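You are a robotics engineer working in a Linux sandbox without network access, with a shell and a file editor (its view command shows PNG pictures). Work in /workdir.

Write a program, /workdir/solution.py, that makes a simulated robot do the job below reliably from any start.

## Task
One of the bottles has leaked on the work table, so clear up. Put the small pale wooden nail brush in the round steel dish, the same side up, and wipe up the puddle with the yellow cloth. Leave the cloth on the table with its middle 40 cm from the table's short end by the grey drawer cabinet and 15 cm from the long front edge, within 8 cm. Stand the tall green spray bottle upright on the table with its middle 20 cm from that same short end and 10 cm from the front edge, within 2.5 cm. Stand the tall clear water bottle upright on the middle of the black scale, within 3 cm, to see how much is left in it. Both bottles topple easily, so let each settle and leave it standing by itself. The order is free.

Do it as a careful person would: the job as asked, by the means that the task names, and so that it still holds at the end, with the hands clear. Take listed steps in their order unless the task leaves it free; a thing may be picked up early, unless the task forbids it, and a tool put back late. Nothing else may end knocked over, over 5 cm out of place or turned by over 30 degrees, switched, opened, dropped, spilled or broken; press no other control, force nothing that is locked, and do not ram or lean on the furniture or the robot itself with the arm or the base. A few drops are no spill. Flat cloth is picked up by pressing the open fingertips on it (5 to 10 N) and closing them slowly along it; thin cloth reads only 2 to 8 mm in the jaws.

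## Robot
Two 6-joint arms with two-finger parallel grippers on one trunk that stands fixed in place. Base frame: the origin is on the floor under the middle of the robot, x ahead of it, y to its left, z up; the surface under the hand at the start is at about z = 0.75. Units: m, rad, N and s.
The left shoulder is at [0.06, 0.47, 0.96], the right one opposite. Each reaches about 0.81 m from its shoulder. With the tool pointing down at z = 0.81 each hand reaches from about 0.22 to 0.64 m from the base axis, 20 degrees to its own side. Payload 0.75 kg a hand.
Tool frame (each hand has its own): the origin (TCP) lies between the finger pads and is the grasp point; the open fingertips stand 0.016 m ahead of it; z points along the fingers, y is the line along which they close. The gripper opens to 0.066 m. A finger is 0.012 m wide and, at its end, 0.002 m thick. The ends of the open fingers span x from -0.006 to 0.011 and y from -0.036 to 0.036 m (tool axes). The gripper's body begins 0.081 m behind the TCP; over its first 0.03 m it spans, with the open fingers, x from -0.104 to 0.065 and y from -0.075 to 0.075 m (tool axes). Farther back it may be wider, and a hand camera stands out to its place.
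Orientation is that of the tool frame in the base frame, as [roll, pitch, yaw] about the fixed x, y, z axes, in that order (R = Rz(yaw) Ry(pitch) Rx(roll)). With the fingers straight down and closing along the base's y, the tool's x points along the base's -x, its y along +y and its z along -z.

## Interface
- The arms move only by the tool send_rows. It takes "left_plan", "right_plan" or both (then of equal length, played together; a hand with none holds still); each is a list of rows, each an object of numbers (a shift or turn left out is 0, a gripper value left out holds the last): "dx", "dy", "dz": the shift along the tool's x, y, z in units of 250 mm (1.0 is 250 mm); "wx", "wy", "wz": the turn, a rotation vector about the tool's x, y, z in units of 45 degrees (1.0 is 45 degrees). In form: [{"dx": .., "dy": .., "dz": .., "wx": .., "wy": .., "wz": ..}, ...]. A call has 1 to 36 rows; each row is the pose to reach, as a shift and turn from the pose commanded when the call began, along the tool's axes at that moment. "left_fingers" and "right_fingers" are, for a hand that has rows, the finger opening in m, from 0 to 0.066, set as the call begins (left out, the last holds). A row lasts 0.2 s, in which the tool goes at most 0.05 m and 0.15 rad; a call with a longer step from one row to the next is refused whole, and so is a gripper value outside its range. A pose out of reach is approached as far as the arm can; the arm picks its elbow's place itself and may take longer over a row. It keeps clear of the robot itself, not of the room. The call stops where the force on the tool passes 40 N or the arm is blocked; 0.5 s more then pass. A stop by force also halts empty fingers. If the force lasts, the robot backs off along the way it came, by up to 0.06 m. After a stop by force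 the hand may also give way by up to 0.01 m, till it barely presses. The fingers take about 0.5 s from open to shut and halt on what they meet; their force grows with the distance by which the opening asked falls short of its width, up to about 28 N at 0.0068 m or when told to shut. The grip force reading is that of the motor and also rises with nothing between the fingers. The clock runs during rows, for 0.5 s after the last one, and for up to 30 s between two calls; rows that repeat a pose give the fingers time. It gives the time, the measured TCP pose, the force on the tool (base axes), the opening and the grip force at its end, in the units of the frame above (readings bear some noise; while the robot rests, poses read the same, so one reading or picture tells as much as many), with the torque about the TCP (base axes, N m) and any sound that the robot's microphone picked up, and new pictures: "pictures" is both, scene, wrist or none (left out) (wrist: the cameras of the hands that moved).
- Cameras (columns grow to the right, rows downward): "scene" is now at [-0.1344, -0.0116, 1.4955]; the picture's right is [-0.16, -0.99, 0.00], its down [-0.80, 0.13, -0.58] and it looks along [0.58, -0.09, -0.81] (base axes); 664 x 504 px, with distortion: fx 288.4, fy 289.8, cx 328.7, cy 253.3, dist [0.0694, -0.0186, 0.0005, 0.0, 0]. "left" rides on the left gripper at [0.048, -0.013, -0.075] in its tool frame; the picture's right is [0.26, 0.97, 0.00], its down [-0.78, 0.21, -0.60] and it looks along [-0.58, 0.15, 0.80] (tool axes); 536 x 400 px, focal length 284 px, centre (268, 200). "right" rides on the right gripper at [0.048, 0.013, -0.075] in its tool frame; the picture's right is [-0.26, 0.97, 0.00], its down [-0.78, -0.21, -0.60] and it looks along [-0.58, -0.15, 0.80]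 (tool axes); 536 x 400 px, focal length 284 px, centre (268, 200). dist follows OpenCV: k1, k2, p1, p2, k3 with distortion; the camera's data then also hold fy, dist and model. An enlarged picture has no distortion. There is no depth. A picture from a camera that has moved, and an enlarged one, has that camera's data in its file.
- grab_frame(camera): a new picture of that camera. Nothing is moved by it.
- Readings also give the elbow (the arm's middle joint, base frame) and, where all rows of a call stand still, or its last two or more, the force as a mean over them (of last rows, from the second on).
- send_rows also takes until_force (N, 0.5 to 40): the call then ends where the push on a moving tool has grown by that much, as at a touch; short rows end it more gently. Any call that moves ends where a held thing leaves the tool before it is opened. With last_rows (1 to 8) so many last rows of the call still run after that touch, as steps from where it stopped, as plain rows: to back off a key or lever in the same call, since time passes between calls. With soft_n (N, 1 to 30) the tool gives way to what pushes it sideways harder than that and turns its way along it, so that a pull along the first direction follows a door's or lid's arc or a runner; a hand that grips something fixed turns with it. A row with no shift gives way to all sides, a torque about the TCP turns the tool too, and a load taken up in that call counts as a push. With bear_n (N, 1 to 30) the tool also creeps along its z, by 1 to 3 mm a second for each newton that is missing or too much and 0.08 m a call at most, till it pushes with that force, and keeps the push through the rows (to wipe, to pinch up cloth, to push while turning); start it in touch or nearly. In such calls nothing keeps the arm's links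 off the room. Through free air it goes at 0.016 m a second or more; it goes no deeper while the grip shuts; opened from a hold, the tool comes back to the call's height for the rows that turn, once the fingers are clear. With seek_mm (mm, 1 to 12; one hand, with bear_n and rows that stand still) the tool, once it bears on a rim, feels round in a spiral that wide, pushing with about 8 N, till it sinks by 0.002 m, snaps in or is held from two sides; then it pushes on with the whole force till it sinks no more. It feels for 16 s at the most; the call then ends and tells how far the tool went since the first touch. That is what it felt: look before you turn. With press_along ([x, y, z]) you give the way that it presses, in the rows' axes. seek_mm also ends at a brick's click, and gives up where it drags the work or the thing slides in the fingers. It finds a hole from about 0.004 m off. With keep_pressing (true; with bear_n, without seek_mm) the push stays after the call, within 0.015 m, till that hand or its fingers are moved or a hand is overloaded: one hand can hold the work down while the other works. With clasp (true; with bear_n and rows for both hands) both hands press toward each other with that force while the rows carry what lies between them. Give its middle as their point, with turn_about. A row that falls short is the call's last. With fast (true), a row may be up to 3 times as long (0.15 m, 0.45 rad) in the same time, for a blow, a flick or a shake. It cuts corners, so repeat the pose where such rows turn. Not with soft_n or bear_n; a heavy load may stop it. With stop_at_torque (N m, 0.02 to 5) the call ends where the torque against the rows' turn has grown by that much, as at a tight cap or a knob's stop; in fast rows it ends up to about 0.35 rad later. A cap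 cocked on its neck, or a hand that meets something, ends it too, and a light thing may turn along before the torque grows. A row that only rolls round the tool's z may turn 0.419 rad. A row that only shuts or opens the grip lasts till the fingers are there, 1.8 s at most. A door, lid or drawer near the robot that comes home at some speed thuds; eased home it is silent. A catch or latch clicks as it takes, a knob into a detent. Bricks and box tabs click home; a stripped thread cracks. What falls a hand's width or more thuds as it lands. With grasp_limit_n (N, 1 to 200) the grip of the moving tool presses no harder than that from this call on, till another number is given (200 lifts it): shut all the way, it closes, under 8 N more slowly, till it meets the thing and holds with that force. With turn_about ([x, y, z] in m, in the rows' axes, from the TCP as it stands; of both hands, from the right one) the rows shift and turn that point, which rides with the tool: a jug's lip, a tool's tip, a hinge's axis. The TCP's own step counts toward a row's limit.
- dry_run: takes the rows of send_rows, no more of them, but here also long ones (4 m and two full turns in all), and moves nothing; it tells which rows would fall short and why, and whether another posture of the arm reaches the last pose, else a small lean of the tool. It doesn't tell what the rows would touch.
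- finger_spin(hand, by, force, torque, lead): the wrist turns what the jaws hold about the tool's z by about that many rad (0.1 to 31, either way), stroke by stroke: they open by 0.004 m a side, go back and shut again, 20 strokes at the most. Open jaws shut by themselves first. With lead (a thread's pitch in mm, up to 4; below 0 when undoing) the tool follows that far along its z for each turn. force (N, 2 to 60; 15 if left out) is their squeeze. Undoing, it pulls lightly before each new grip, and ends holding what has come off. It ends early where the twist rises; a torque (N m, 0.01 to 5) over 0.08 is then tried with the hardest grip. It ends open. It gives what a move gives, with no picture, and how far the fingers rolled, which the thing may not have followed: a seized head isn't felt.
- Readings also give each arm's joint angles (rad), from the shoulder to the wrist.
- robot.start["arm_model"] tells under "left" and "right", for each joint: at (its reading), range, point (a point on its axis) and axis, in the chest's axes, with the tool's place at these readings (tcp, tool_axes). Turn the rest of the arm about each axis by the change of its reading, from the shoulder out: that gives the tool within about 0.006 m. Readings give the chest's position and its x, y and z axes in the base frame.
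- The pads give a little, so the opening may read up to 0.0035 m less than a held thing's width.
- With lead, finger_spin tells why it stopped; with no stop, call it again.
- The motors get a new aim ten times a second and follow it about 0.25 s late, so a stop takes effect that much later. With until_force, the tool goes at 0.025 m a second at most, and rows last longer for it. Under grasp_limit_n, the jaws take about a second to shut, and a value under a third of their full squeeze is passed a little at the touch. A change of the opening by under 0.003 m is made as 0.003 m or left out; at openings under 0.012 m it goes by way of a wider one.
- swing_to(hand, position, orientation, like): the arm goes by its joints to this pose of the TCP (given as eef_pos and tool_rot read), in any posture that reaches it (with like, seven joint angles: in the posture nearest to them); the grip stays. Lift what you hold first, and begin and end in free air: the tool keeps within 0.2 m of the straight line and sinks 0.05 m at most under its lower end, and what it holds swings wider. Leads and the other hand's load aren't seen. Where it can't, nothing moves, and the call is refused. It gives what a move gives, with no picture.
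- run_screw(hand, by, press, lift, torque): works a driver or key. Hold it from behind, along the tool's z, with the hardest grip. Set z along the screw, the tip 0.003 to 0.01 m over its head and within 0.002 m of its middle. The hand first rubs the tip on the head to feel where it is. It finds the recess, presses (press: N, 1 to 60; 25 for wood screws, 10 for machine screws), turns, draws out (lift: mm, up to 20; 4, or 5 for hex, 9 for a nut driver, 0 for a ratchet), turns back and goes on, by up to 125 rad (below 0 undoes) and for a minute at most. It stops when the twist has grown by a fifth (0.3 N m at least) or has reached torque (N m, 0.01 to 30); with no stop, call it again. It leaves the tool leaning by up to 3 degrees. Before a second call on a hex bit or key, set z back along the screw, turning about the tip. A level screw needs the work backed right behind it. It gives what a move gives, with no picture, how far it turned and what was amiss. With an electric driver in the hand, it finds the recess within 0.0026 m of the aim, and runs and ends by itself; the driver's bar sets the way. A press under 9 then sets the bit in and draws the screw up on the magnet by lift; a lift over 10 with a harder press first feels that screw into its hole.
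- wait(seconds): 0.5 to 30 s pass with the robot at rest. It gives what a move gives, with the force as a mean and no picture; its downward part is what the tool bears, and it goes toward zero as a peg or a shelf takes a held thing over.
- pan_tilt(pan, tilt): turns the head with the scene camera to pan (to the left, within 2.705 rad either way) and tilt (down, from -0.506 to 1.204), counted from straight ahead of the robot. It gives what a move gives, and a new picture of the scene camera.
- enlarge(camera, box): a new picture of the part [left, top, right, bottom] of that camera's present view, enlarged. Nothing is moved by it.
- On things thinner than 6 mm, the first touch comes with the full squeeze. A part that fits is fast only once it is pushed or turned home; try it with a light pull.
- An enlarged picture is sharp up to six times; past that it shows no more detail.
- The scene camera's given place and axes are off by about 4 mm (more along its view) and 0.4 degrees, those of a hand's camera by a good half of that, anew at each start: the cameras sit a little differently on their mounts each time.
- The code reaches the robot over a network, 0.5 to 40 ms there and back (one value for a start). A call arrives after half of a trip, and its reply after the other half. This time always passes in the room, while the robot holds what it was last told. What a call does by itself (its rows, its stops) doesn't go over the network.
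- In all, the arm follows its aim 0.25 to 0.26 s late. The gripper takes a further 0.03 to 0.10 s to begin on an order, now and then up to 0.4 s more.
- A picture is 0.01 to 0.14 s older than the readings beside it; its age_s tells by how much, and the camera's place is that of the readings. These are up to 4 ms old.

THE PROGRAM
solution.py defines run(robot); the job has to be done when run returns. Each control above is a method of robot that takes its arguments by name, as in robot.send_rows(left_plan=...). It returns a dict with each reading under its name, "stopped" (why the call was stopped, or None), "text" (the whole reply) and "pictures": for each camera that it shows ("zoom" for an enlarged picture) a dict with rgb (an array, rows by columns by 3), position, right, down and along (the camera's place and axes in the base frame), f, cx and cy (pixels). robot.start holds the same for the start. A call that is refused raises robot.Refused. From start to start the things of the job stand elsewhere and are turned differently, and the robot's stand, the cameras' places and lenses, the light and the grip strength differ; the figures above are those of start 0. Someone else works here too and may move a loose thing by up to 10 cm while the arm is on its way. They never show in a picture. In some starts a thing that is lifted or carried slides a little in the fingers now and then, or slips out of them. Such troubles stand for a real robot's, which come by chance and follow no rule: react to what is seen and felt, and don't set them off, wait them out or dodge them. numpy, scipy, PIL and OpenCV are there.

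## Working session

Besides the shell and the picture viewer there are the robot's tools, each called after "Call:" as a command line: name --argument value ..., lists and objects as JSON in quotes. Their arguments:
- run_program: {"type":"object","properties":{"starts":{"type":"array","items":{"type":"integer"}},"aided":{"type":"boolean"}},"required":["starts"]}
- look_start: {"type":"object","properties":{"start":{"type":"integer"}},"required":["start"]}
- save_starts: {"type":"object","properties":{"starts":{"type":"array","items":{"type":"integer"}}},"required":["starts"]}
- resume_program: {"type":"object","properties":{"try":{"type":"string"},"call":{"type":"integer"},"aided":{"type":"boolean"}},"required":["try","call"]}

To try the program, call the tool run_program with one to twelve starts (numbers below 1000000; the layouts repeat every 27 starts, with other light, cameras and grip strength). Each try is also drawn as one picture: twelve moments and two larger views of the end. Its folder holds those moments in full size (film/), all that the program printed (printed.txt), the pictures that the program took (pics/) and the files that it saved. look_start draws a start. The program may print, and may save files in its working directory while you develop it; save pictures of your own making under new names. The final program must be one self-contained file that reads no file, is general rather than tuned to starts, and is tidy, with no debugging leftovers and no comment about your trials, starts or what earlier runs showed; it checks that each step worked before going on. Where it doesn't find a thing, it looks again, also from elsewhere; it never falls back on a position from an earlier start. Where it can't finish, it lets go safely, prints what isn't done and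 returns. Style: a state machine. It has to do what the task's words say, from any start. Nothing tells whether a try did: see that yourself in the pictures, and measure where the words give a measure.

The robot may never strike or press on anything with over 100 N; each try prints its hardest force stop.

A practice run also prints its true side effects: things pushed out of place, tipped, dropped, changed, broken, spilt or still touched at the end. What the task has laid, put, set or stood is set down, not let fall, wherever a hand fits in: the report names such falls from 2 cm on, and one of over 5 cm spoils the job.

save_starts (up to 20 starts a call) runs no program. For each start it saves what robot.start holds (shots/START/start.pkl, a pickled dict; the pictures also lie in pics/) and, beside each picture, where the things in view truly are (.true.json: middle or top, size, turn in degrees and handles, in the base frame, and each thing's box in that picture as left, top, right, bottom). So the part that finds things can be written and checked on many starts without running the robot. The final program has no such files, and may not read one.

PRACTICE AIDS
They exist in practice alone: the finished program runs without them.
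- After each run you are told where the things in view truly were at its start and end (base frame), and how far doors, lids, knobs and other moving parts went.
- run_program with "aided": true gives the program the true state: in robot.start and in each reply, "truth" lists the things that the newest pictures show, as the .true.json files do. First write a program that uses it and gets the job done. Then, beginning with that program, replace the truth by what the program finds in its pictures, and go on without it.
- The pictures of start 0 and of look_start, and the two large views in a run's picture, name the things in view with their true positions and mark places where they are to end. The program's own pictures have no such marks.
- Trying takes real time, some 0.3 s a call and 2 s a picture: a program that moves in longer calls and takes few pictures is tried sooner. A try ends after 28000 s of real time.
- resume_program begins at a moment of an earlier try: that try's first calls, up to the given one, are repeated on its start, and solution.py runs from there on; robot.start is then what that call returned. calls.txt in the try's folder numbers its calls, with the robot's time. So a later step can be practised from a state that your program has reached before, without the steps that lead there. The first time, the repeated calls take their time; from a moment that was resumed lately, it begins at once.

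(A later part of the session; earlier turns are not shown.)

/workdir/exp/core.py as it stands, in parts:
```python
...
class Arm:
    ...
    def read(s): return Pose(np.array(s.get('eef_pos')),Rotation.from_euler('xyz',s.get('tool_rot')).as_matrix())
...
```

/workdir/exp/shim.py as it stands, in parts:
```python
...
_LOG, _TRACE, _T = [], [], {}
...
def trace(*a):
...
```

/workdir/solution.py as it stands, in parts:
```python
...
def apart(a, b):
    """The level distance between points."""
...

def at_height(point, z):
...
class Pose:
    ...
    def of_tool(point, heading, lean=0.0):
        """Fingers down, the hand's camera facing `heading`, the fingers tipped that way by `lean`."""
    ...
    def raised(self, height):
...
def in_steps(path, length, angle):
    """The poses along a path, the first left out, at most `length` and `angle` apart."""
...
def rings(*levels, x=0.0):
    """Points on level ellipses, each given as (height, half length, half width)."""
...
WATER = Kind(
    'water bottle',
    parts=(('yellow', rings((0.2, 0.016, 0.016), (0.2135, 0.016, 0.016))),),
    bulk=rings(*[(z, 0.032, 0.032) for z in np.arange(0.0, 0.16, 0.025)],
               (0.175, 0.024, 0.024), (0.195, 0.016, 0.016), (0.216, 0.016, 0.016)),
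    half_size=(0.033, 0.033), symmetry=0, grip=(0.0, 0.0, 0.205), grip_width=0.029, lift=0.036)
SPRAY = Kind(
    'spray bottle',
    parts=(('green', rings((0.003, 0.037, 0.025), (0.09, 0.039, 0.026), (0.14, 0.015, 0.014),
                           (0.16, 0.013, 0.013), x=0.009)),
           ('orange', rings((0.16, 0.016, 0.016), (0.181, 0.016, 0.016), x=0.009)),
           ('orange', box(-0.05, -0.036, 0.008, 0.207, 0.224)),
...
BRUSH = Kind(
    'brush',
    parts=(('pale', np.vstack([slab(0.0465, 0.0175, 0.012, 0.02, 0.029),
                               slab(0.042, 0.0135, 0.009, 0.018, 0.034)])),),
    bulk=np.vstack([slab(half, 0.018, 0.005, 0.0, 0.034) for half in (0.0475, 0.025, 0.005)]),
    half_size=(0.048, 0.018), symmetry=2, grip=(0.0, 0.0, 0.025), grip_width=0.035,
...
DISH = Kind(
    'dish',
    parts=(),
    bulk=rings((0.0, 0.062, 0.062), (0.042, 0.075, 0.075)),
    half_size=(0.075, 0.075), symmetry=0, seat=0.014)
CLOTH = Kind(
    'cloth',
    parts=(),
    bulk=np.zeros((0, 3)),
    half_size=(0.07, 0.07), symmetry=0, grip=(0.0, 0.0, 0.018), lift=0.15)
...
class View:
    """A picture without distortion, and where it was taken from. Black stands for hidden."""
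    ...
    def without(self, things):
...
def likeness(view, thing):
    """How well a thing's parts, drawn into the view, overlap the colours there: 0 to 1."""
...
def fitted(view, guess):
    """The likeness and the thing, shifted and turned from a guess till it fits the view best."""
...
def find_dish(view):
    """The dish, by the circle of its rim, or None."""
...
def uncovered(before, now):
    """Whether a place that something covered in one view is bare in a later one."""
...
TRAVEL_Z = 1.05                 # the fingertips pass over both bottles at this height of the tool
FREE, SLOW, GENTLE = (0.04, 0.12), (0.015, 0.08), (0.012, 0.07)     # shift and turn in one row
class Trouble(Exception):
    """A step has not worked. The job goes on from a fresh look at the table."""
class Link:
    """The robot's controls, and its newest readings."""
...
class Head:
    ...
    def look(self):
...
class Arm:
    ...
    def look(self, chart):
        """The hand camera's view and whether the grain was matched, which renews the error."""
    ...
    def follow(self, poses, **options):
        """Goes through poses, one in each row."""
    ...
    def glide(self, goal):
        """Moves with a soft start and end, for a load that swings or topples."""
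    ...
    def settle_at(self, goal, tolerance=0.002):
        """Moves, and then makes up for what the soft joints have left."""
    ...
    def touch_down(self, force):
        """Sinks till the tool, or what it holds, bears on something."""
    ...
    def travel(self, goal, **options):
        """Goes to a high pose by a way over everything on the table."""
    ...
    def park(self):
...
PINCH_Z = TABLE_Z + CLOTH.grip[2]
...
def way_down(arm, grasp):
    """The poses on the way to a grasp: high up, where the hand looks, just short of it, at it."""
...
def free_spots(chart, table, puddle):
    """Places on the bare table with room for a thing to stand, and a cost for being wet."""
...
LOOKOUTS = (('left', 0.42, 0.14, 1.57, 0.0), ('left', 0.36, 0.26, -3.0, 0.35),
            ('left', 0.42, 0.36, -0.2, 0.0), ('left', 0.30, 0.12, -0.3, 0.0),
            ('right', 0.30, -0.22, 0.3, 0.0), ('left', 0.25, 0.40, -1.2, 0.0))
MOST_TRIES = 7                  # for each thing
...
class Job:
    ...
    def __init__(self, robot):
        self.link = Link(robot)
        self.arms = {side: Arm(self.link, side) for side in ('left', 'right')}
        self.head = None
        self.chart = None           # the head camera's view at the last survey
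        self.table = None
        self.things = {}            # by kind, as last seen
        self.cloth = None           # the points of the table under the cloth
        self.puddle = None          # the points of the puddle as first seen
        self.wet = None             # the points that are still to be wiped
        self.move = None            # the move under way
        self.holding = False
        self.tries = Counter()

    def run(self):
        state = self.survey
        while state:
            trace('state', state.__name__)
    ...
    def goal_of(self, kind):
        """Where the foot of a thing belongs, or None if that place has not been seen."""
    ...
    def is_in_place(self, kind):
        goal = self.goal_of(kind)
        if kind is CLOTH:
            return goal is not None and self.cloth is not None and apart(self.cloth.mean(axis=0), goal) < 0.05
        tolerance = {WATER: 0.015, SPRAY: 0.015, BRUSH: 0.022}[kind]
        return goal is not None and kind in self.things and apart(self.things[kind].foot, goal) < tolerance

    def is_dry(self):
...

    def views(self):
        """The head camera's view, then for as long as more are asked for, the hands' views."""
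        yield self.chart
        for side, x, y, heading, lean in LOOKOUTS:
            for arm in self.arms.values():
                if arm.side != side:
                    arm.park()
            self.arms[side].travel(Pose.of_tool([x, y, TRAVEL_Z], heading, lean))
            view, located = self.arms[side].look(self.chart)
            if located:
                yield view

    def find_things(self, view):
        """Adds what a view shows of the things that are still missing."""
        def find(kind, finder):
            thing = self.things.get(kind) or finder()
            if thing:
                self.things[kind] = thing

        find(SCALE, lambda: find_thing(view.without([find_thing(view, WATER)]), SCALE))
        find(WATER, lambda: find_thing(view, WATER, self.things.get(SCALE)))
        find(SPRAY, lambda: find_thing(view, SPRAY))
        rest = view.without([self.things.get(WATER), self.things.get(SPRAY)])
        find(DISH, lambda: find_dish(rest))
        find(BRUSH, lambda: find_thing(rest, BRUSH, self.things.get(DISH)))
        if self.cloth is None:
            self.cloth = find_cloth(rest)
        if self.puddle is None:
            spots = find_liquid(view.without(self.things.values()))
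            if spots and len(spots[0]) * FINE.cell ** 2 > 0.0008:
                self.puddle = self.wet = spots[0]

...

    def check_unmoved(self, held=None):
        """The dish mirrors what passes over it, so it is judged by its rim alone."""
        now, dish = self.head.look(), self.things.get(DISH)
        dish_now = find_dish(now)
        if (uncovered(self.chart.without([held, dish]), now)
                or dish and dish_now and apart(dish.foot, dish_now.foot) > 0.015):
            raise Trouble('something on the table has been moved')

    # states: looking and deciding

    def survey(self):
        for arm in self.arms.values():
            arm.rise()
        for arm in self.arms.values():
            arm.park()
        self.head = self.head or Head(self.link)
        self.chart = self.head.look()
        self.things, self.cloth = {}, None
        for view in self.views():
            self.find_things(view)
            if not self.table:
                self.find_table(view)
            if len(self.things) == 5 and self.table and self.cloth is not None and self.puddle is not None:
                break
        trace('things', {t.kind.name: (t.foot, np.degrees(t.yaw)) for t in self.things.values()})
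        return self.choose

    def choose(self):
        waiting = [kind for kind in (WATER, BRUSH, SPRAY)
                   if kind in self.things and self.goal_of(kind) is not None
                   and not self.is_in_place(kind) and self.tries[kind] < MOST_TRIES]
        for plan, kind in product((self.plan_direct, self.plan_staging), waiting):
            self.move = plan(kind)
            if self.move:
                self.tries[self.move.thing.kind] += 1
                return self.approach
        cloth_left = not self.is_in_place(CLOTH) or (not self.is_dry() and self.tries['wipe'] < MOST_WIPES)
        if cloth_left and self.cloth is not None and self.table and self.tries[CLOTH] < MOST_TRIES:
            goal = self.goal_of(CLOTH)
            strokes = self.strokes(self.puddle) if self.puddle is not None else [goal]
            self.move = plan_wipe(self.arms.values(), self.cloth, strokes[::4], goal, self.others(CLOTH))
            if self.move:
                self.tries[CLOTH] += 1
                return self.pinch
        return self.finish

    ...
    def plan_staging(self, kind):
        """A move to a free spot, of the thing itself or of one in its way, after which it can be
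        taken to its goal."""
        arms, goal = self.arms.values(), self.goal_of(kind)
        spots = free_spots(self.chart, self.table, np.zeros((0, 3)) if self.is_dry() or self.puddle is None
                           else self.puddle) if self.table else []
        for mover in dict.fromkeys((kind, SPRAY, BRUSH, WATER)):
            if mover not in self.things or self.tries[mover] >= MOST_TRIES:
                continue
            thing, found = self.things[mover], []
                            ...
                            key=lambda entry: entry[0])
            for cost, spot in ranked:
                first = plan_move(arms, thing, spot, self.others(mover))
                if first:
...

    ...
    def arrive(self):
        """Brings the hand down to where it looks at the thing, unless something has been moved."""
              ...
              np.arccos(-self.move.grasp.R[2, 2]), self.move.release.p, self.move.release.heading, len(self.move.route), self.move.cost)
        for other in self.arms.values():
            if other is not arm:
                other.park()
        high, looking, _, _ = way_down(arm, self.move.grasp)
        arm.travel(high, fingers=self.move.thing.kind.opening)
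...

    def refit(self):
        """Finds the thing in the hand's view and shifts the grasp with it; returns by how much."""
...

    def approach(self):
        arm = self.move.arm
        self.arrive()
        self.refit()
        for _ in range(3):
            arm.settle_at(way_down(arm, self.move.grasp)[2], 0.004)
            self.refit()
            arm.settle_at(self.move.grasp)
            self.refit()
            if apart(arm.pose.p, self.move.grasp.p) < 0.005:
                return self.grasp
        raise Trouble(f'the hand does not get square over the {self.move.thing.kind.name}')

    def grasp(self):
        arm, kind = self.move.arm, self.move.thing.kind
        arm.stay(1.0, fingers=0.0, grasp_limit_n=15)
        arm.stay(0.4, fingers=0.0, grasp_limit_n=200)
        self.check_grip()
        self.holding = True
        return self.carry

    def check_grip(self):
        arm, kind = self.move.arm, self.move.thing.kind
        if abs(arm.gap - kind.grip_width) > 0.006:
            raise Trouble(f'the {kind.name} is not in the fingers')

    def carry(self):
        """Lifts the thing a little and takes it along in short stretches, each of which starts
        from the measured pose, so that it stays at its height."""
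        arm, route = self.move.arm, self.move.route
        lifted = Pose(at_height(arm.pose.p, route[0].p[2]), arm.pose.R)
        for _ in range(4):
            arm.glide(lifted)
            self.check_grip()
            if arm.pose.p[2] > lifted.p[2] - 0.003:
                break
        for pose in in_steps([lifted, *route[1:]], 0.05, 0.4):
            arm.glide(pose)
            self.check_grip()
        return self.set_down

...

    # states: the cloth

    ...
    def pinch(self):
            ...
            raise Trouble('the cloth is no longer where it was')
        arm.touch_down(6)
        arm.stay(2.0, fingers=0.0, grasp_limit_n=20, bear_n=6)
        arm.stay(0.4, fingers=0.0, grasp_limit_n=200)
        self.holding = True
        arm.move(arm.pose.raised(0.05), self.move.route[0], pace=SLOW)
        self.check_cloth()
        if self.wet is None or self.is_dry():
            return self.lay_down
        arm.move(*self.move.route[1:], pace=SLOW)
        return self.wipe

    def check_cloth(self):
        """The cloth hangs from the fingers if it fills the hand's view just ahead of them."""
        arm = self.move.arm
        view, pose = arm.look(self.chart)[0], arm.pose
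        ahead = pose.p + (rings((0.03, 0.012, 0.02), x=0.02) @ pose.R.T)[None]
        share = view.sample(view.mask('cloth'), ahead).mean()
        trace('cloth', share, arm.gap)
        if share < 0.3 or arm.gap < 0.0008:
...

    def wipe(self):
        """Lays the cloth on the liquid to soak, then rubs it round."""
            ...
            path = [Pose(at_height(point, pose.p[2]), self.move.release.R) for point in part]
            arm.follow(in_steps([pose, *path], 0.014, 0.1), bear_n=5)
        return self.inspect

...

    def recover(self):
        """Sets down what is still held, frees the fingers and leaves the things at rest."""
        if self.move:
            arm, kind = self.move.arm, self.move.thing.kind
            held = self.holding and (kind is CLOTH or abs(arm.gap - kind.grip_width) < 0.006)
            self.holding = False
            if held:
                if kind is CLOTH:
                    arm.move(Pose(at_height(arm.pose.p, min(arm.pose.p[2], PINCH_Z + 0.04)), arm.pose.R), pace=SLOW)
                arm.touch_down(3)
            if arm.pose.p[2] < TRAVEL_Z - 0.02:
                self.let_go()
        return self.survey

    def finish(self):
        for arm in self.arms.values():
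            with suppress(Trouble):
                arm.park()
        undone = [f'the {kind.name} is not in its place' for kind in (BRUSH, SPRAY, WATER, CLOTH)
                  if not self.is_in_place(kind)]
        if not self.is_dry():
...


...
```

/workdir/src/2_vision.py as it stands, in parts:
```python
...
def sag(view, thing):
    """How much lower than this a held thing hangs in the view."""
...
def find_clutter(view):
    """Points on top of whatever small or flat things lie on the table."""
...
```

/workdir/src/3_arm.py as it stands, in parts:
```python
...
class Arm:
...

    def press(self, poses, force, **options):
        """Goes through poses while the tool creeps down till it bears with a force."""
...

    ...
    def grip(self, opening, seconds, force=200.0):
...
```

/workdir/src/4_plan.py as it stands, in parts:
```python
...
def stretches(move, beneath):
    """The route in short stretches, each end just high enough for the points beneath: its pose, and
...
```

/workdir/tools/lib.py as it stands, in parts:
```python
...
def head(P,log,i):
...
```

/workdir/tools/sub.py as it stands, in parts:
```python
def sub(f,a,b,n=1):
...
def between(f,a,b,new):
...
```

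```bash
cd /workdir && ls . tools exp && cat tools/build.py exp/shim.py tools/lib.py tools/sub.py tools/tr.sh tools/slides.py tools/moved.py tools/pics.py
```

```text
.:
exp
pics
runs
shots
solution.py
src
start0
tools
v

exp:
base.py
collect.py
core.py
e1.py
e2.py
e3.py
shim.py
slip.py

tools:
build.py
col.py
common.py
data.py
fric.py
kin.py
lib.py
loc_test.py
meas.py
mont.py
moved.py
pics.py
play.py
show1.py
slides.py
sub.py
t_dims.py
t_hand.py
t_plan.py
t_pud.py
t_scene.py
t_x.py
tab.py
tr.sh
import sys,glob,ast
src=''.join(open(f).read() for f in sorted(glob.glob('/workdir/src/[0-9]*.py')))
if 'final' in sys.argv:
    lines=src.split('\n'); drop=set()
    for n in ast.walk(ast.parse(src)):
        if isinstance(n,ast.Expr) and isinstance(n.value,ast.Call) and getattr(n.value.func,'id','')=='trace': drop|=set(range(n.lineno-1,n.end_lineno))
    src='\n'.join(l for i,l in enumerate(lines) if i not in drop)
else:
    src+=open('/workdir/exp/shim.py').read()+''.join(open(f).read() for f in sys.argv[1:])
compile(src,'solution.py','exec'); open('/workdir/solution.py','w').write(src); print(len(src.split('\n')),'lines')


# ---- development shim
import pickle as _pickle, time as _time
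_LOG, _TRACE, _T = [], [], {}
np.set_printoptions(precision=4, suppress=True, linewidth=250, legacy='1.25')
def trace(*a):
    _TRACE.append('%d %s' % (len(_LOG) - 1, ' '.join('%.3f' % x if isinstance(x, (float, np.floating)) else str(x) for x in a)))
_call = Link.__call__
def _logged(self, control, **k):
    o = _call(self, control, **k)
    d = {a: b for a, b in o.items() if a != 'text'}
    _LOG.append((control, k, d))
    if o.get('stopped'): trace('STOPPED', o['stopped'])
    snd = [l for l in o.get('text', '').splitlines() if 'sound' in l.lower() or 'heard' in l.lower()]
    if snd: trace('SOUND', snd)
    tr = o.get('truth')
    for t in (tr['things'] if isinstance(tr, dict) else tr or []):
        if t['name'] in ('soot brush', 'surface cleaner', 'water bottle', 'yellow wiping cloth', 'kitchen scale', 'dish'):
            c = np.array(t.get('centre', t.get('top')))
            if t['name'] not in _T or np.linalg.norm(c - _T[t['name']]) > 0.0025:
                _T[t['name']] = c; trace('TRUTH', t['name'], c, t.get('yaw'), t.get('tilt'), t.get('foot_top_z'))
    return o
Link.__call__ = _logged
_print = print
def print(*a):
    trace('PRINT', *a); _print(len(_LOG) - 1, *a)
def run(robot):
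    _LOG.append(('start', {}, dict(robot.start))); t0 = _time.process_time()
    try:
        Job(robot).run()
    finally:
        trace('cpu', _time.process_time() - t0)
        open('trace.txt', 'w').write('\n'.join(_TRACE) + '\n')
        for e in _LOG:
            for p in e[2].get('pictures', {}).values():
                if 'rgb' in p: p['jpg'] = cv2.imencode('.jpg', p.pop('rgb'), [cv2.IMWRITE_JPEG_QUALITY, 97, cv2.IMWRITE_JPEG_SAMPLING_FACTOR, cv2.IMWRITE_JPEG_SAMPLING_FACTOR_444])[1]
        _pickle.dump(_LOG, open('log.pkl', 'wb'))
import sys,glob,pickle,numpy as np,cv2
sys.path.insert(0,'/workdir/tools')
from mont import mont
def program(verbose=False):
    src=''.join(open(f).read() for f in sorted(glob.glob('/workdir/src/[0-9]*.py')))
    import types; m=types.ModuleType('prog'); sys.modules['prog']=m
    m.trace=(lambda *a: print('   ',*a)) if verbose else (lambda *a: None)
    exec(compile(src,'prog','exec'),m.__dict__); return m
def load(run):
    fn=glob.glob(f'/workdir/runs/{run}*/log.pkl')[0] if not run.endswith('.pkl') else run
    if run[-1].isdigit() and '_' in run: fn=f'/workdir/runs/{run}/log.pkl'
    return pickle.load(open(fn,'rb'))
def pic(p):
    if 'rgb' not in p: p['rgb']=cv2.imdecode(p['jpg'],1)
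    return p
def head(P,log,i):
    "joined head view ending at call i"
    assert all(log[j][0]=='enlarge' for j in (i-2,i-1,i)), [log[j][0] for j in (i-2,i-1,i)]
    return P.View.joined([P.View.of(pic(log[j][2]['pictures']['zoom'])) for j in (i-2,i-1,i)])
def heads(log):
    out=[];n=0
    for i,e in enumerate(log):
        n=n+1 if e[0]=='enlarge' else 0
        if n and n%3==0: out.append(i)
    return out
def truth(log,i):
    T={}
    for n,k,o in log[:i+1]:
        tr=o.get('truth')
        for t in (tr['things'] if isinstance(tr,dict) else tr or []): T[t['name']]=t
    return T
def save(name,rgb): cv2.imwrite(f'/workdir/v/{name}.png',np.ascontiguousarray(rgb[...,::-1]))
def sub(f,a,b,n=1):
    s=open(f).read(); assert s.count(a)==n,(f,a,s.count(a)); open(f,'w').write(s.replace(a,b))
def between(f,a,b,new):
    "replace from a (inclusive) up to b (exclusive)"
    s=open(f).read(); assert s.count(a)==1,(a,s.count(a)); i=s.index(a); j=s.index(b,i+1) if b else len(s); open(f,'w').write(s[:i]+new+s[j:])
G,V,A,PL,J=['/workdir/src/'+x for x in ('1_geometry.py','2_vision.py','3_arm.py','4_plan.py','5_job.py')]
#!/bin/bash
# run from to [exclude pattern]
awk -v a=$2 -v b=$3 '$1>=a && $1<=b' /workdir/runs/$1/trace.txt | grep -Ev "${4:-marks|find|things|edge}" | cut -c1-${5:-170}
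import sys,glob,re,numpy as np
for fn in sorted(glob.glob(f'/workdir/runs/{sys.argv[1]}*/trace.txt')):
    T={};name=None;state=None;rows=[];out=[]
    for l in open(fn):
        w=l.split(); i=int(w[0])
        nums=lambda s:[np.array(x.split(),float) for x in re.findall(r'\[([-\d. e]+)\]',s)]
        if w[1]=='TRUTH':
            n=' '.join(w[2:4]); tail=l.split(']')[1].split()
            T[n]=(nums(l)[0],tail[1],re.findall(r'\[([\d.]+),',l))
        if w[1]=='move': name={'water':'water bottle','brush':'soot brush','spray':'surface cleaner','cloth':None}[w[2]]; side=[x for x in w if x in('left','right')][0]; lean=l.split(']')[1].split()[1]
        if w[1]=='state':
            if w[2]=='carry': rows=[]; ref=(T[name][0]-last); t0=i
            if state=='carry' : print(fn.split('/')[-2][4:],t0,name[:5],side[0],lean[:4],' '.join(rows))
            state=w[2]
        if w[1]=='STOPPED' and state=='carry': rows.append('STOP')
        if w[1]=='at':
            last=nums(l)[0]
            if state=='carry':
                d=(T[name][0]-last-ref)*1e3; rows.append('%+.0f/%+.0f/%s'%(nums(l)[1][2],d[2],T[name][1]))
import sys,glob,re,numpy as np
# things that changed place while they were not the one being handled (or before the grasp)
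for fn in sorted(glob.glob(f'/workdir/runs/{sys.argv[1]}*/trace.txt')):
    T={};name=None;state=None
    for l in open(fn):
        w=l.split(); i=int(w[0])
        if w[1]=='move': name={'water':'water bottle','brush':'soot brush','spray':'surface cleaner','cloth':'yellow wiping'}[w[2]]
        if w[1]=='state': state=w[2]
        if w[1]=='TRUTH':
            n=' '.join(w[2:4]) if w[2]!='dish' else 'dish'; p=np.array(re.findall(r'\[([-\d. e]+)\]',l)[0].split(),float)
            if n in T and (n!=name or state in('approach','survey','choose')) and np.linalg.norm(p-T[n])>0.004: print(fn.split('/')[-2],i,state,name,'|',n,T[n],'->',p)
            T[n]=p
import sys; sys.path.insert(0,'/workdir/tools')
from lib import *
# run cams cols scale [from to | i,j,k]
log=load(sys.argv[1])
sel=range(int(sys.argv[5]),int(sys.argv[6])+1) if len(sys.argv)>6 else [int(x) for x in sys.argv[5].split(',')] if len(sys.argv)>5 else range(1,9999)
ims=[]
for i,e in enumerate(log):
    if i not in sel: continue
    for c,p in e[2].get('pictures',{}).items():
        if c in sys.argv[2].split(','):
            im=pic(p)['rgb'][...,::-1].copy(); cv2.putText(im,str(i),(5,25),0,0.9,(255,255,0),2); ims.append(im)
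cv2.imwrite('/workdir/v/a.png',mont(ims,int(sys.argv[3]),float(sys.argv[4])))
```

```bash
cd /workdir && ls runs* 2>/dev/null | head -40; ls -d */ ; free -m; nproc; df -h . | tail -1
```

```text
002_start1
004_start0
005_start0
006_start109
006_start110
006_start111
006_start112
006_start113
006_start114
006_start115
006_start116
006_start125
006_start127
006_start130
006_start132
007_start7
008_start7
009_start7
010_start7
011_start0
011_start1
011_start109
011_start12
011_start17
011_start19
011_start22
011_start23
011_start24
011_start3
011_start4
011_start6
012_start24
013_start24
exp/
pics/
runs/
shots/
src/
start0/
tools/
v/
               total        used        free      shared  buff/cache   available
Mem:            3984         342        3406          13         458        3642
Swap:              0           0           0
2
/dev/vda        252G  2.8G   79G   4% /
```

View /workdir/start0/pics/000_scene.png

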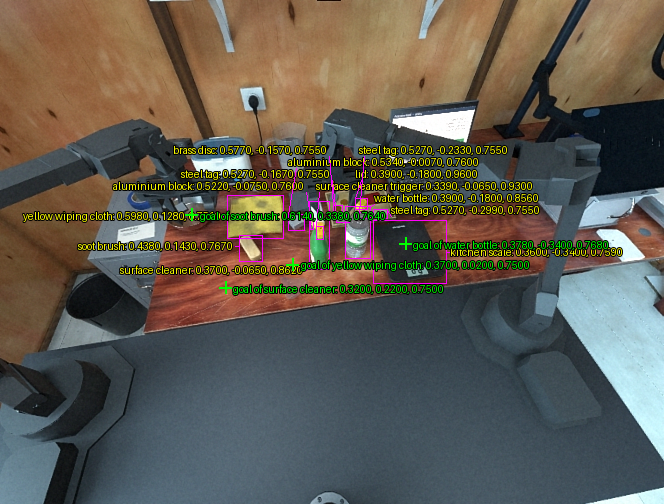

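```bash
cd /workdir && ls runs/011_start0 runs/011_start0/film | head -40; python tools/slides.py 011; python tools/moved.py 011; python tools/tab.py | head -40
```

```text
runs/011_start0:
calls.txt
film
film.png
log.pkl
pics
printed.txt
solution.py
trace.txt

runs/011_start0/film:
00_0s.png
01_18s.png
02_41s.png
03_60s.png
04_76s.png
05_98s.png
06_119s.png
07_153s.png
08_185s.png
09_219s.png
10_275s.png
11_316s.png
start0 26 water r 0.00 -14/+0/1 -8/-0/1 +1/+1/0 +4/+1/1 +0/+1/2 +1/+0/1 +1/+0/1
start0 68 soot  l 0.00 -22/-1/2 +3/-1/0 +6/-0/1 +13/-1/2 +1/-1/1 -1/-1/0 -0/-1/0 +2/-1/0
start0 105 surfa r 0.45 -13/+0/2 -7/+1/1 -7/+0/1 -4/+1/1 +22/-32/2 +13/-31/6 +10/-25/17
start1 25 water r 0.00 +8/+1/1 -16/+1/1 +1/+1/0 +2/+1/0 +2/+1/1
start1 60 soot  l 0.30 -26/+0/2 +3/+0/1 +3/+1/1 -1/+1/1 +0/+0/1 +0/+1/1 +7/+0/1 +10/+0/2 -0/+1/1 +1/+1/1
start1 99 surfa r 0.45 -13/+0/2 -8/+1/1 -7/+0/1 +1/-0/1 +19/-0/2 -2/-0/1
start1 143 surfa l 0.00 -7/-1/1 -4/-1/1 -6/+1/1 -7/-0/1 -2/+0/1 +1/+0/0 +2/+0/0 +1/+1/0 -0/+1/1 +1/+1/1
start109 26 water r 0.15 +5/+1/1 -12/+1/1 +0/+1/0 +3/+0/0 +1/+0/1
start109 60 soot  l 0.00 -26/+0/2 +1/+0/1 +4/+0/1 -0/+0/1 +1/+0/1 +7/+1/2 +11/+0/2 -1/+1/1 -2/+1/1 +1/+1/1
start109 99 surfa l 0.45 -8/+1/1 -1/+0/0 STOP
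start109 127 surfa l 0.30 +11/+0/1 STOP
start109 151 surfa l 0.30 -4/+0/1 -6/+2/1 -1/+0/0 -14/+1/2 +2/+1/1 +2/+1/0 +0/+1/1 +2/+2/1 -0/+2/1 +1/+2/1
start12 27 water r 0.00 -11/+0/2 -5/+1/1 -1/+1/1 +3/+1/1 +0/+1/1 +1/+1/1 +1/+1/0
start12 86 soot  l 0.15 -20/-0/2 +1/-0/0 +4/+1/1 +1/+1/1 +1/+0/1
start12 126 surfa r 0.45 -13/+1/2 -2/-0/1 -19/-0/2 -0/-1/0
start12 161 surfa l 0.00 -1/-0/0 -6/-0/1 +1/+0/0 +2/+1/0 +2/+1/0 +1/+2/0
start17 25 water r 0.00 -16/+1/2 -9/+1/1 +3/+0/1 +2/+1/1 +2/+0/0 +0/+1/0 +1/+1/1
start17 64 soot  l 0.00 -13/-0/2 +0/+0/1 +2/-0/1 +9/+0/2 +1/-0/0 -1/-0/1 +1/-0/1 -1/+0/1
start17 105 surfa l 0.30 -9/+1/0 -6/+1/0 -10/+1/0 -8/-1/0 +3/+1/1 +3/+1/1 +2/+0/1 +1/+0/1 +1/+0/1 +1/+0/1
start19 25 water r 0.00 -13/+1/2 -7/+1/1 -5/-1/1 +2/+1/1 +3/+1/1 +1/-0/0 +2/-0/1 +1/-1/1
start19 64 soot  l 0.00 -12/+0/2 +0/-0/1 +8/+0/2 +2/+1/1 +1/+1/2 -1/+1/2 -1/+1/2
start19 105 surfa l 0.00 +2/+1/1 -8/+2/1 +3/+1/1 +1/+1/0 +1/+2/0 +1/+3/1 +1/+3/1 +1/+3/0
start22 24 water r 0.00 -14/+1/2 -7/+1/1 -1/+1/0 +6/+1/1 +1/+1/0 +1/+1/0 +1/+2/0
start22 65 surfa l 0.00 -8/-11/0 -5/-10/0 -3/-10/0 -3/-10/0 -4/-11/0 +1/-10/1 +1/-10/1 +1/-11/1 +2/-10/1 +1/-11/1 +1/-11/1
start22 106 soot  l 0.30 -15/-1/2 -0/-1/0 +14/-0/2 +0/-0/0 -1/+0/0 -2/+1/0 -3/+2/4 +5/+2/4 -0/+2/4 -0/+2/4
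start23 27 water r 0.00 -3/+0/0 +2/+1/0 -12/+1/2 +1/+0/0 +0/+0/1 +1/+0/1
start23 66 soot  l 0.30 -18/-0/2 -0/-0/1 +17/-1/3 +0/+0/1 -1/-0/1 -0/-1/1 -1/-1/1 -0/-0/1
start3 26 water r 0.00 -10/+1/1 -1/+1/1 +6/+1/1 +1/+1/1 +0/+1/1 -0/+2/1
start3 70 soot  l 0.30 -23/+0/2 +5/-1/1 -0/-0/1 +0/-1/0 +1/-2/0 +17/-3/1 -0/-3/0 +0/-4/2
start3 131 surfa r 0.45 -15/+1/2 -8/+0/1 +1/+1/1 +15/+1/2 -0/+2/1 -1/+2/1 +1/+4/2 -0/+5/1 STOP
start3 182 surfa l 0.00 -14/-0/2 -6/-0/1 -2/-0/1 +2/-0/1 +2/+0/1
start4 24 water r 0.00 -15/+0/2 -7/+1/1 -5/-1/1 +3/+1/1 +4/+0/1 -0/-0/0 +1/+0/1 +1/+0/1
start4 61 soot  l 0.00 -17/+1/2 +1/+0/1 +2/+0/1 +4/+1/1 +7/+1/2 +1/+1/1 -1/+1/1 +1/+1/1
start4 101 surfa r 0.45 -15/+1/2 -8/+0/1 -7/-1/1 -4/+0/1 +2/+0/1 +22/+0/3 +1/-1/1
start4 140 surfa l 0.00 -5/+0/0 +4/+0/0 -6/+1/1 +1/+1/0 +1/+2/1 +3/+2/0 +1/+2/1
start6 28 water r 0.00 -7/+1/1 +2/+0/0 -11/+1/1 +2/+1/1 +2/+1/0 +1/+1/0
start6 62 soot  l 0.00 -11/-0/2 +0/-0/1 +8/-0/2 +0/-0/1 -1/-0/1 +1/-1/1 -1/+0/1 -0/+0/1
start6 102 surfa l 0.15 -12/+1/1 -2/+1/0 -11/+0/1 +2/+0/1 +3/-0/1 +1/-0/0 +1/-0/1
0 |tab 0.350 -0.140  -90 |br 0.438 0.143   25 |dish 0.614 0.338   39 |cl 0.598 0.128    0 |sp 0.370 -0.065    0 |wb 0.390 -0.180  -90 |pan 0.378 -0.340  -90
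1 |tab - |br 0.473 0.116   73 |dish 0.646 0.428   74 |cl 0.648 0.228    0 |sp 0.339 -0.049    0 |wb 0.440 -0.080  -90 |pan 0.428 -0.240  -90
2 |tab 0.400 -0.090  -90 |br 0.442 0.144   45 |dish 0.613 0.396   34 |cl 0.648 0.178    0 |sp 0.440 -0.058    0 |wb 0.440 -0.130  -90 |pan 0.428 -0.290  -90
3 |tab 0.350 -0.140  -90 |br 0.425 0.109   48 |dish 0.640 0.318    3 |cl 0.598 0.128    0 |sp 0.281 -0.148    0 |wb 0.390 -0.180  -90 |pan 0.378 -0.340  -90
4 |tab 0.350 -0.090  -90 |br 0.310 0.183 -151 |dish 0.499 0.377 -155 |cl 0.598 0.178    0 |sp 0.419 -0.051    0 |wb 0.390 -0.130  -90 |pan 0.378 -0.290  -90
5 |tab 0.400 -0.040  -90 |br 0.450 0.133  112 |dish 0.553 0.432  142 |cl 0.648 0.228    0 |sp 0.331 0.010    0 |wb 0.440 -0.080  -90 |pan 0.428 -0.240  -90
6 |tab 0.350 -0.040  -90 |br 0.300 0.287 -143 |dish 0.507 0.452  -76 |cl 0.598 0.228    0 |sp 0.428 0.091    0 |wb 0.390 -0.080  -90 |pan 0.378 -0.240  -90
7 |tab 0.350 -0.090  -90 |br 0.346 0.210   86 |dish 0.568 0.386  -79 |cl 0.598 0.178    0 |sp 0.402 0.033    0 |wb 0.390 -0.130  -90 |pan 0.378 -0.290  -90
8 |tab - |br 0.282 0.138   33 |dish 0.552 0.336  139 |cl 0.598 0.128    0 |sp 0.289 -0.129    0 |wb 0.390 -0.180  -90 |pan 0.378 -0.340  -90
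9 |tab 0.350 -0.090  -90 |br 0.355 0.178  147 |dish 0.544 0.390   68 |cl 0.598 0.178    0 |sp 0.341 -0.020    0 |wb 0.390 -0.130  -90 |pan 0.378 -0.290  -90
10 |tab 0.400 -0.090  -90 |br 0.418 0.231   43 |dish 0.671 0.377 -144 |cl 0.648 0.178    0 |sp 0.357 -0.030    0 |wb 0.440 -0.130  -90 |pan 0.428 -0.290  -90
11 |tab 0.350 -0.090  -90 |br 0.343 0.275 -169 |dish 0.483 0.389  -93 |cl 0.598 0.178    0 |sp 0.342 -0.028    0 |wb 0.390 -0.130  -90 |pan 0.378 -0.290  -90
12 |tab 0.350 -0.090  -90 |br 0.445 0.260  169 |dish 0.422 0.407 -179 |cl 0.598 0.178    0 |sp 0.414 -0.045    0 |wb 0.390 -0.130  -90 |pan 0.378 -0.290  -90
13 |tab 0.400 -0.040  -90 |br 0.493 0.151  132 |dish 0.545 0.401  -89 |cl 0.648 0.228    0 |sp 0.481 0.041    0 |wb 0.440 -0.080  -90 |pan 0.428 -0.240  -90
14 |tab 0.400 -0.040  -90 |br 0.462 0.277 -154 |dish 0.629 0.429   59 |cl 0.648 0.228    0 |sp 0.421 0.011    0 |wb 0.440 -0.080  -90 |pan 0.428 -0.240  -90
15 |tab 0.400 -0.090  -90 |br 0.414 0.188   39 |dish 0.625 0.382 -121 |cl 0.648 0.178    0 |sp 0.435 -0.046    0 |wb 0.440 -0.130  -90 |pan 0.428 -0.290  -90
16 |tab 0.350 -0.140  -90 |br 0.445 0.137  104 |dish 0.480 0.310 -100 |cl 0.598 0.128    0 |sp 0.286 -0.139    0 |wb 0.390 -0.180  -90 |pan 0.378 -0.340  -90
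17 |tab 0.300 -0.090  -90 |br 0.289 0.212  165 |dish 0.508 0.397 -150 |cl 0.548 0.178    0 |sp 0.369 0.018    0 |wb 0.340 -0.130  -90 |pan 0.328 -0.290  -90
18 |tab 0.350 -0.090  -90 |br 0.396 0.210 -160 |dish 0.500 0.388  -46 |cl 0.598 0.178    0 |sp 0.406 0.113    0 |wb 0.390 -0.130  -90 |pan 0.378 -0.290  -90
19 |tab 0.300 -0.040  -90 |br 0.290 0.292  -74 |dish 0.444 0.451  163 |cl 0.548 0.228    0 |sp 0.322 0.012    0 |wb 0.340 -0.080  -90 |pan 0.328 -0.240  -90
20 |tab 0.350 -0.040  -90 |br 0.292 0.228  172 |dish 0.590 0.443  -44 |cl 0.598 0.228    0 |sp 0.414 0.057    0 |wb 0.390 -0.080  -90 |pan 0.378 -0.240  -90
21 |tab 0.350 -0.140  -90 |br 0.385 0.022  -87 |dish 0.560 0.330   -6 |cl 0.598 0.128    0 |sp 0.429 -0.101    0 |wb 0.390 -0.180  -90 |pan 0.378 -0.340  -90
22 |tab 0.300 -0.090  -90 |br 0.299 0.185  116 |dish 0.532 0.394 -154 |cl 0.548 0.178    0 |sp 0.381 0.091    0 |wb 0.340 -0.130  -90 |pan 0.328 -0.290  -90
23 |tab 0.400 -0.090  -90 |br 0.428 0.252  -12 |dish 0.669 0.410   98 |cl 0.648 0.178    0 |sp 0.494 0.084    0 |wb 0.440 -0.130  -90 |pan 0.428 -0.290  -90
24 |tab 0.400 -0.090  -90 |br 0.520 0.074   99 |dish 0.696 0.408   11 |cl 0.648 0.178    0 |sp 0.419 -0.057    0 |wb 0.440 -0.130  -90 |pan 0.428 -0.290  -90
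25 |tab 0.350 -0.090  -90 |br 0.357 0.288  175 |dish 0.578 0.386  -65 |cl 0.598 0.178    0 |sp 0.419 -0.013    0 |wb 0.390 -0.130  -90 |pan 0.378 -0.290  -90
26 |tab 0.350 -0.040  -90 |br 0.383 0.302  -18 |dish 0.486 0.460   95 |cl 0.598 0.228    0 |sp 0.419 0.084    0 |wb 0.390 -0.080  -90 |pan 0.378 -0.240  -90
27 |tab 0.350 -0.140  -90 |br 0.438 0.143   25 |dish 0.614 0.338   39 |cl 0.598 0.128    0 |sp 0.370 -0.065    0 |wb 0.390 -0.180  -90 |pan 0.378 -0.340  -90
28 |tab - |br 0.473 0.116   73 |dish 0.646 0.428   74 |cl 0.648 0.228    0 |sp 0.339 -0.049    0 |wb 0.440 -0.080  -90 |pan 0.428 -0.240  -90
29 |tab 0.400 -0.090  -90 |br 0.442 0.144   45 |dish 0.613 0.396   34 |cl 0.648 0.178    0 |sp 0.440 -0.058    0 |wb 0.440 -0.130  -90 |pan 0.428 -0.290  -90
30 |tab 0.350 -0.140  -90 |br 0.425 0.109   48 |dish 0.640 0.318    3 |cl 0.598 0.128    0 |sp 0.280 -0.148    0 |wb 0.390 -0.180  -90 |pan 0.378 -0.340  -90
31 |tab 0.350 -0.090  -90 |br 0.310 0.183 -151 |dish 0.499 0.377 -155 |cl 0.598 0.178    0 |sp 0.420 -0.051    0 |wb 0.390 -0.130  -90 |pan 0.378 -0.290  -90
32 |tab 0.400 -0.040  -90 |br 0.450 0.133  112 |dish 0.553 0.432  142 |cl 0.648 0.228    0 |sp 0.331 0.010    0 |wb 0.440 -0.080  -90 |pan 0.428 -0.240  -90
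33 |tab 0.350 -0.040  -90 |br 0.300 0.287 -143 |dish 0.507 0.452  -76 |cl 0.598 0.228    0 |sp 0.428 0.091    0 |wb 0.390 -0.080  -90 |pan 0.378 -0.240  -90
34 |tab 0.350 -0.090  -90 |br 0.346 0.210   86 |dish 0.568 0.386  -79 |cl 0.598 0.178    0 |sp 0.402 0.033    0 |wb 0.390 -0.130  -90 |pan 0.378 -0.290  -90
35 |tab 0.350 -0.140  -90 |br 0.282 0.138   33 |dish 0.552 0.336  139 |cl 0.598 0.128    0 |sp 0.289 -0.129    0 |wb 0.390 -0.180  -90 |pan 0.378 -0.340  -90
36 |tab 0.350 -0.090  -90 |br 0.355 0.178  147 |dish 0.544 0.390   68 |cl 0.598 0.178    0 |sp 0.340 -0.020    0 |wb 0.390 -0.132  -90 |pan 0.378 -0.290  -90
37 |tab 0.400 -0.090  -90 |br 0.418 0.231   43 |dish 0.671 0.377 -144 |cl 0.648 0.178    0 |sp 0.357 -0.030    0 |wb 0.440 -0.130  -90 |pan 0.428 -0.290  -90
38 |tab 0.350 -0.090  -90 |br 0.343 0.275 -169 |dish 0.483 0.389  -93 |cl 0.598 0.178    0 |sp 0.341 -0.030    0 |wb 0.390 -0.130  -90 |pan 0.378 -0.290  -90
39 |tab 0.350 -0.090  -90 |br 0.445 0.260  170 |dish 0.422 0.407 -179 |cl 0.598 0.178    0 |sp 0.415 -0.045    0 |wb 0.390 -0.130  -90 |pan 0.378 -0.290  -90
```

```bash
cd /workdir && cat > /tmp/edit1.py <<'EOF'
import sys; sys.path.insert(0,'/workdir/tools')
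from sub import *
sub(G,"bulk=rings((0.0, 0.062, 0.062), (0.042, 0.075, 0.075)),","bulk=rings((0.0, 0.062, 0.062), (0.014, 0.03, 0.03), (0.042, 0.075, 0.075)),")
sub(J,"""        self.holding = False
        self.tries = Counter()
""","""        self.holding = False
        self.grip_view = None       # the hand's view just after the fingers closed
        self.way_back = []          # the poses that lead a held thing back to where it can stand
        self.let_slip = set()       # the kinds that were not set down at the end of their last move
        self.tries = Counter()
""")
sub(J,"{WATER: 0.015, SPRAY: 0.015, BRUSH: 0.022}","{WATER: 0.015, SPRAY: 0.015, BRUSH: 0.03}")
between(J,"    def views(self):","    def find_things(self, view):",'''    def views(self):
        """The head camera's view, then for as long as more are asked for, the hands' views."""
        yield self.chart
        lookouts = [(self.arms[side], Pose.of_tool([x, y, TRAVEL_Z], heading, lean))
                    for side, x, y, heading, lean in LOOKOUTS]
        if self.move and self.table:
            lookouts.insert(0, (self.move.arm, way_down(self.move.arm, self.move.release)[0]))
        for arm, pose in lookouts:
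            self.make_room_for(arm)
            arm.travel(pose)
            view, located = arm.look(self.chart)
            if located:
                yield view

    def make_room_for(self, arm):
        for other in self.arms.values():
            if other is not arm:
                other.park()

''')
between(J,"    def check_unmoved(self, held=None):","    # states: looking and deciding",'''    def check_unmoved(self, held=None):
        """Looks with the head and the hand, and returns the hand's view.

        The dish mirrors what passes over it, so it is judged by its rim alone."""
        (near, located), now, dish = self.move.arm.look(self.chart), self.head.look(), self.things.get(DISH)
        rims = [find_dish(view) for view in ([now, near] if located else [now]) if dish]
        if (uncovered(self.chart.without([held, dish]), now)
                or any(0.015 < apart(rim.foot, dish.foot) < 0.13 for rim in rims if rim)):
            raise Trouble('something on the table has been moved')
        return near

''')
sub(J,"""        self.things, self.cloth = {}, None
        for view in self.views():
            self.find_things(view)
""","""        remembered, self.things, self.cloth = self.things, {}, None
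        for view in self.views():
            self.find_things(view)
""")
sub(J,"""                break
        trace('things',""","""                break
        self.things = remembered | self.things
        trace('things',""")
sub(J,"""        waiting = [kind for kind in (WATER, BRUSH, SPRAY)
                   if kind in self.things and self.goal_of(kind) is not None
                   and not self.is_in_place(kind) and self.tries[kind] < MOST_TRIES]
""","""        waiting = [kind for kind in (WATER, BRUSH, SPRAY)
                   if kind in self.things and self.goal_of(kind) is not None and self.tries[kind] < MOST_TRIES
                   and (kind in self.let_slip or not self.is_in_place(kind))]
""")
sub(J,"""        arms, goal = self.arms.values(), self.goal_of(kind)
        spots = free_spots(self.chart, self.table, np.zeros((0, 3)) if self.is_dry() or self.puddle is None
                           else self.puddle) if self.table else []
""","""        if not self.table or self.is_in_place(kind):
            return None
        arms, goal = self.arms.values(), self.goal_of(kind)
        spots = free_spots(self.chart, self.table, np.zeros((0, 3)) if self.wet is None else self.wet)
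""")
sub(J,"for cost, spot in ranked:","for cost, spot in ranked[:80]:")
between(J,"        for other in self.arms.values():\n            if other is not arm:\n                other.park()\n        high,","    def refit(self):",'''        self.make_room_for(arm)
        high, looking, _, _ = way_down(arm, self.move.grasp)
        arm.travel(high, fingers=self.move.thing.kind.opening)
        self.check_unmoved()
        arm.move(looking)

''')
between(J,"    def approach(self):","    # states: the cloth",'''    def approach(self):
        """Closes in on the thing till two looks in a row agree, and puts the fingers round it."""
        arm, kind = self.move.arm, self.move.thing.kind
        self.arrive()
        self.refit()
        for _ in range(5):
            arm.settle_at(way_down(arm, self.move.grasp)[2], 0.004)
            if self.refit() < 0.003:
                arm.settle_at(self.move.grasp)
                return self.grasp
        raise Trouble(f'the {kind.name} does not stand still')

    def grasp(self):
        arm, thing = self.move.arm, self.move.thing
        score, seen = fitted(arm.look(self.chart)[0], thing)
        trace('last', score, (seen.foot - thing.foot) * 1e3, np.degrees(seen.yaw - thing.yaw))
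        if score < 0.25 or apart(seen.foot, thing.foot) > 0.025:
            raise Trouble(f'the {thing.kind.name} is not between the fingers')
        del self.things[thing.kind]
        arm.grip(0.0, 1.6, min(thing.kind.squeeze, 15.0))
        arm.grip(0.0, 0.4, thing.kind.squeeze)
        self.check_grip()
        self.holding, self.way_back = True, []
        self.grip_view = arm.look(self.chart)[0]
        self.let_slip.add(thing.kind)
        return self.carry

    def has_grip(self):
        arm, kind = self.move.arm, self.move.thing.kind
        return arm.gap > 0.0008 if kind is CLOTH else abs(arm.gap - kind.grip_width) < 0.006

    def check_grip(self):
        if not self.has_grip():
            raise Trouble(f'the {self.move.thing.kind.name} is not in the fingers')

    def slide(self, view):
        """How far the held thing has slid down since the fingers closed."""
        first, thing = self.grip_view, self.move.thing
        now = View(view.rgb, first.position, first.axes, first.focal, first.centre)
        trace('slide', (sag(now, thing) - sag(first, thing)) * 1e3, sag(first, thing) * 1e3, likeness(now, thing), likeness(first, thing))
        return sag(now, thing) - sag(first, thing)

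    def carry(self):
        """Takes the thing along just over the table, in short stretches with a look after each."""
        arm, move, slid = self.move.arm, self.move, 0.0
        beneath = np.vstack([find_clutter(self.chart.without([move.thing, *self.things.values()]))]
                            + [thing.bulk for thing in self.things.values()])
        for pose, over_bare_table in stretches(move, beneath):
            for _ in range(4):
                arm.glide(pose.raised(slid))
                self.check_grip()
                if arm.pose.p[2] > pose.p[2] + slid - 0.004:
                    break
            self.way_back.insert(0, pose.raised(slid))
            slid = max(self.slide(self.check_unmoved(move.thing)), 0.0)
            if slid > 0.006 and over_bare_table:
                self.way_back = []
                raise Trouble(f'the {move.thing.kind.name} has slid in the fingers')
        self.move = replace(move, release=move.release.raised(slid))
        return self.set_down

    def set_down(self):
        arm, release = self.move.arm, self.move.release
        arm.glide(release.raised(0.008))
        self.check_grip()
        arm.touch_down(3)
        self.check_grip()
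        trace('down', (arm.pose.p - release.p) * 1e3)
        if arm.pose.p[2] > release.p[2] + 0.018:
            raise Trouble(f'something is in the way under the {self.move.thing.kind.name}')
        self.let_slip.discard(self.move.thing.kind)
        self.let_go()
        return self.survey

    def let_go(self):
        """Loosens the fingers, lets the thing settle between them, and withdraws along them."""
        arm, kind = self.move.arm, self.move.thing.kind
        self.holding = False
        arm.grip(min(max(kind.grip_width + 0.01, arm.gap), kind.opening), 1.2)
        arm.grip(kind.opening, 1.0)
        high, looking, short, _ = way_down(arm, arm.pose)
        arm.move(short, pace=SLOW)
        arm.move(looking, high)

''')
between(J,"        arm.touch_down(6)\n","    def wipe(self):",'''        arm.touch_down(6)
        arm.press([arm.pose] * 10, 6, fingers=0.0, grasp_limit_n=20)
        arm.grip(0.0, 0.4)
        self.check_grip()
        self.holding, self.way_back = True, []
        arm.move(arm.pose.raised(0.05), self.move.route[0], pace=SLOW)
        self.check_grip()
        arm.move(*self.move.route[1:], pace=SLOW)
        return self.lay_down if self.wet is None or self.is_dry() else self.wipe

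    def lower_cloth(self, point):
        arm, axes = self.move.arm, self.move.release.R
        arm.move(Pose(at_height(point, self.move.route[-1].p[2]), axes), pace=SLOW)
        self.check_grip()
        arm.look(self.chart)
        arm.settle_at(Pose(at_height(point, PINCH_Z + 0.015), axes), 0.006)

''')
sub(J,"arm.follow(in_steps([pose, *path], 0.014, 0.1), bear_n=5)","arm.press(in_steps([pose, *path], 0.014, 0.1), 5)\n            self.check_grip()")
sub(J,"        self.check_cloth()\n        spots","        self.check_grip()\n        spots")
between(J,"    def recover(self):","    def finish(self):",'''    def recover(self):
        """Sets down what is still held, frees the fingers and leaves the things at rest."""
        if not self.move:
            return self.survey
        arm = self.move.arm
        if self.holding and self.has_grip():
            while self.way_back:
                arm.glide(self.way_back.pop(0))
                self.check_grip()
            arm.touch_down(3)
        if self.holding or arm.pose.p[2] < TRAVEL_Z - 0.02:
            self.let_go()
        return self.survey

''')
sub(J,"""    def finish(self):
        for arm in self.arms.values():
""","""    def finish(self):
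        if self.holding:
            with suppress(Trouble):
                self.recover()
        for arm in self.arms.values():
""")
s=open('/workdir/exp/shim.py').read()
s=s.replace("trace('cpu', _time.process_time() - t0)","import resource; trace('cpu', _time.process_time() - t0, 'rss MB', resource.getrusage(resource.RUSAGE_SELF).ru_maxrss // 1024)")
# compress pictures at once, to keep the memory low
s=s.replace("""    d = {a: b for a, b in o.items() if a != 'text'}
""","""    d = {a: b for a, b in o.items() if a != 'text'}
    d['pictures'] = {c: _packed(p) for c, p in o.get('pictures', {}).items()}
""")
s=s.replace("_call = Link.__call__","""def _packed(p):
    return {k: v for k, v in p.items() if k != 'rgb'} | {'jpg': cv2.imencode('.jpg', p['rgb'], [cv2.IMWRITE_JPEG_QUALITY, 95, cv2.IMWRITE_JPEG_SAMPLING_FACTOR, cv2.IMWRITE_JPEG_SAMPLING_FACTOR_444])[1]}
_call = Link.__call__""")
s=s.replace("""    _TRACE.append('%d %s' % (len(_LOG) - 1, ' '.join('%.3f' % x if isinstance(x, (float, np.floating)) else str(x) for x in a)))""",
"""    open('trace.txt', 'a').write('%d %s\\n' % (len(_LOG) - 1, ' '.join('%.3f' % x if isinstance(x, (float, np.floating)) else str(x) for x in a)))""")
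s=s.replace("""        open('trace.txt', 'w').write('\\n'.join(_TRACE) + '\\n')\n""","")
open('/workdir/exp/shim.py','w').write(s)
EOF
python /tmp/edit1.py && python - <<'EOF'
import sys; sys.path.insert(0,'/workdir/tools')
from sub import *
sub(A,"""    def press(self, poses, force, **options):""","""    def press(self, poses, force, **options):""")
EOF
python tools/build.py && python -m pyflakes solution.py 2>&1 | head; grep -n "stay\|check_cloth" src/*.py; cat tools/t_plan.py
```

```text
1378 lines
python3.13: No module named pyflakes
import sys,time,pickle; sys.path.insert(0,'/workdir'); sys.path.insert(0,'/workdir/tools')
from solution import *
import solution as S
from common import load
from t_scene import chart_of, runs
class R:
    Refused=Exception
for name,log in runs():
    R.start=log[0][2]; J=Job(R); idx=[i for i,e in enumerate(log) if e[0]=='enlarge']
    J.chart=View.joined([View.of(log[i][2]['pictures']['zoom']) for i in idx]); J.find_things(J.chart)
    w=J.things[WATER].foot; J.table=Table(w+[-0.17,0.6,0],0.); s=name[9:]
    for i in range(7):
        t0=time.time(); st=J.choose(); m=J.move
        if st==J.finish: s+=' FINISH'; break
        s+=' | %s %s h%.1f l%.2f>%.1f c%.1f r%d %.1fs'%(m.thing.kind.name[:5],m.arm.side[0],m.grasp.heading,np.arcsin(m.grasp.R[:,2]@direction(m.grasp.heading)),m.release.heading,m.cost,len(m.route),time.time()-t0)
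        if m.thing.kind is CLOTH: s+=' wl %.2f'%np.arcsin(m.release.R[:,2]@direction(m.release.heading)); break
        J.things[m.thing.kind]=m.goal
        if not J.is_in_place(m.thing.kind): s+=' %s'%m.goal.foot[:2].round(2)
    S._print(s)
```

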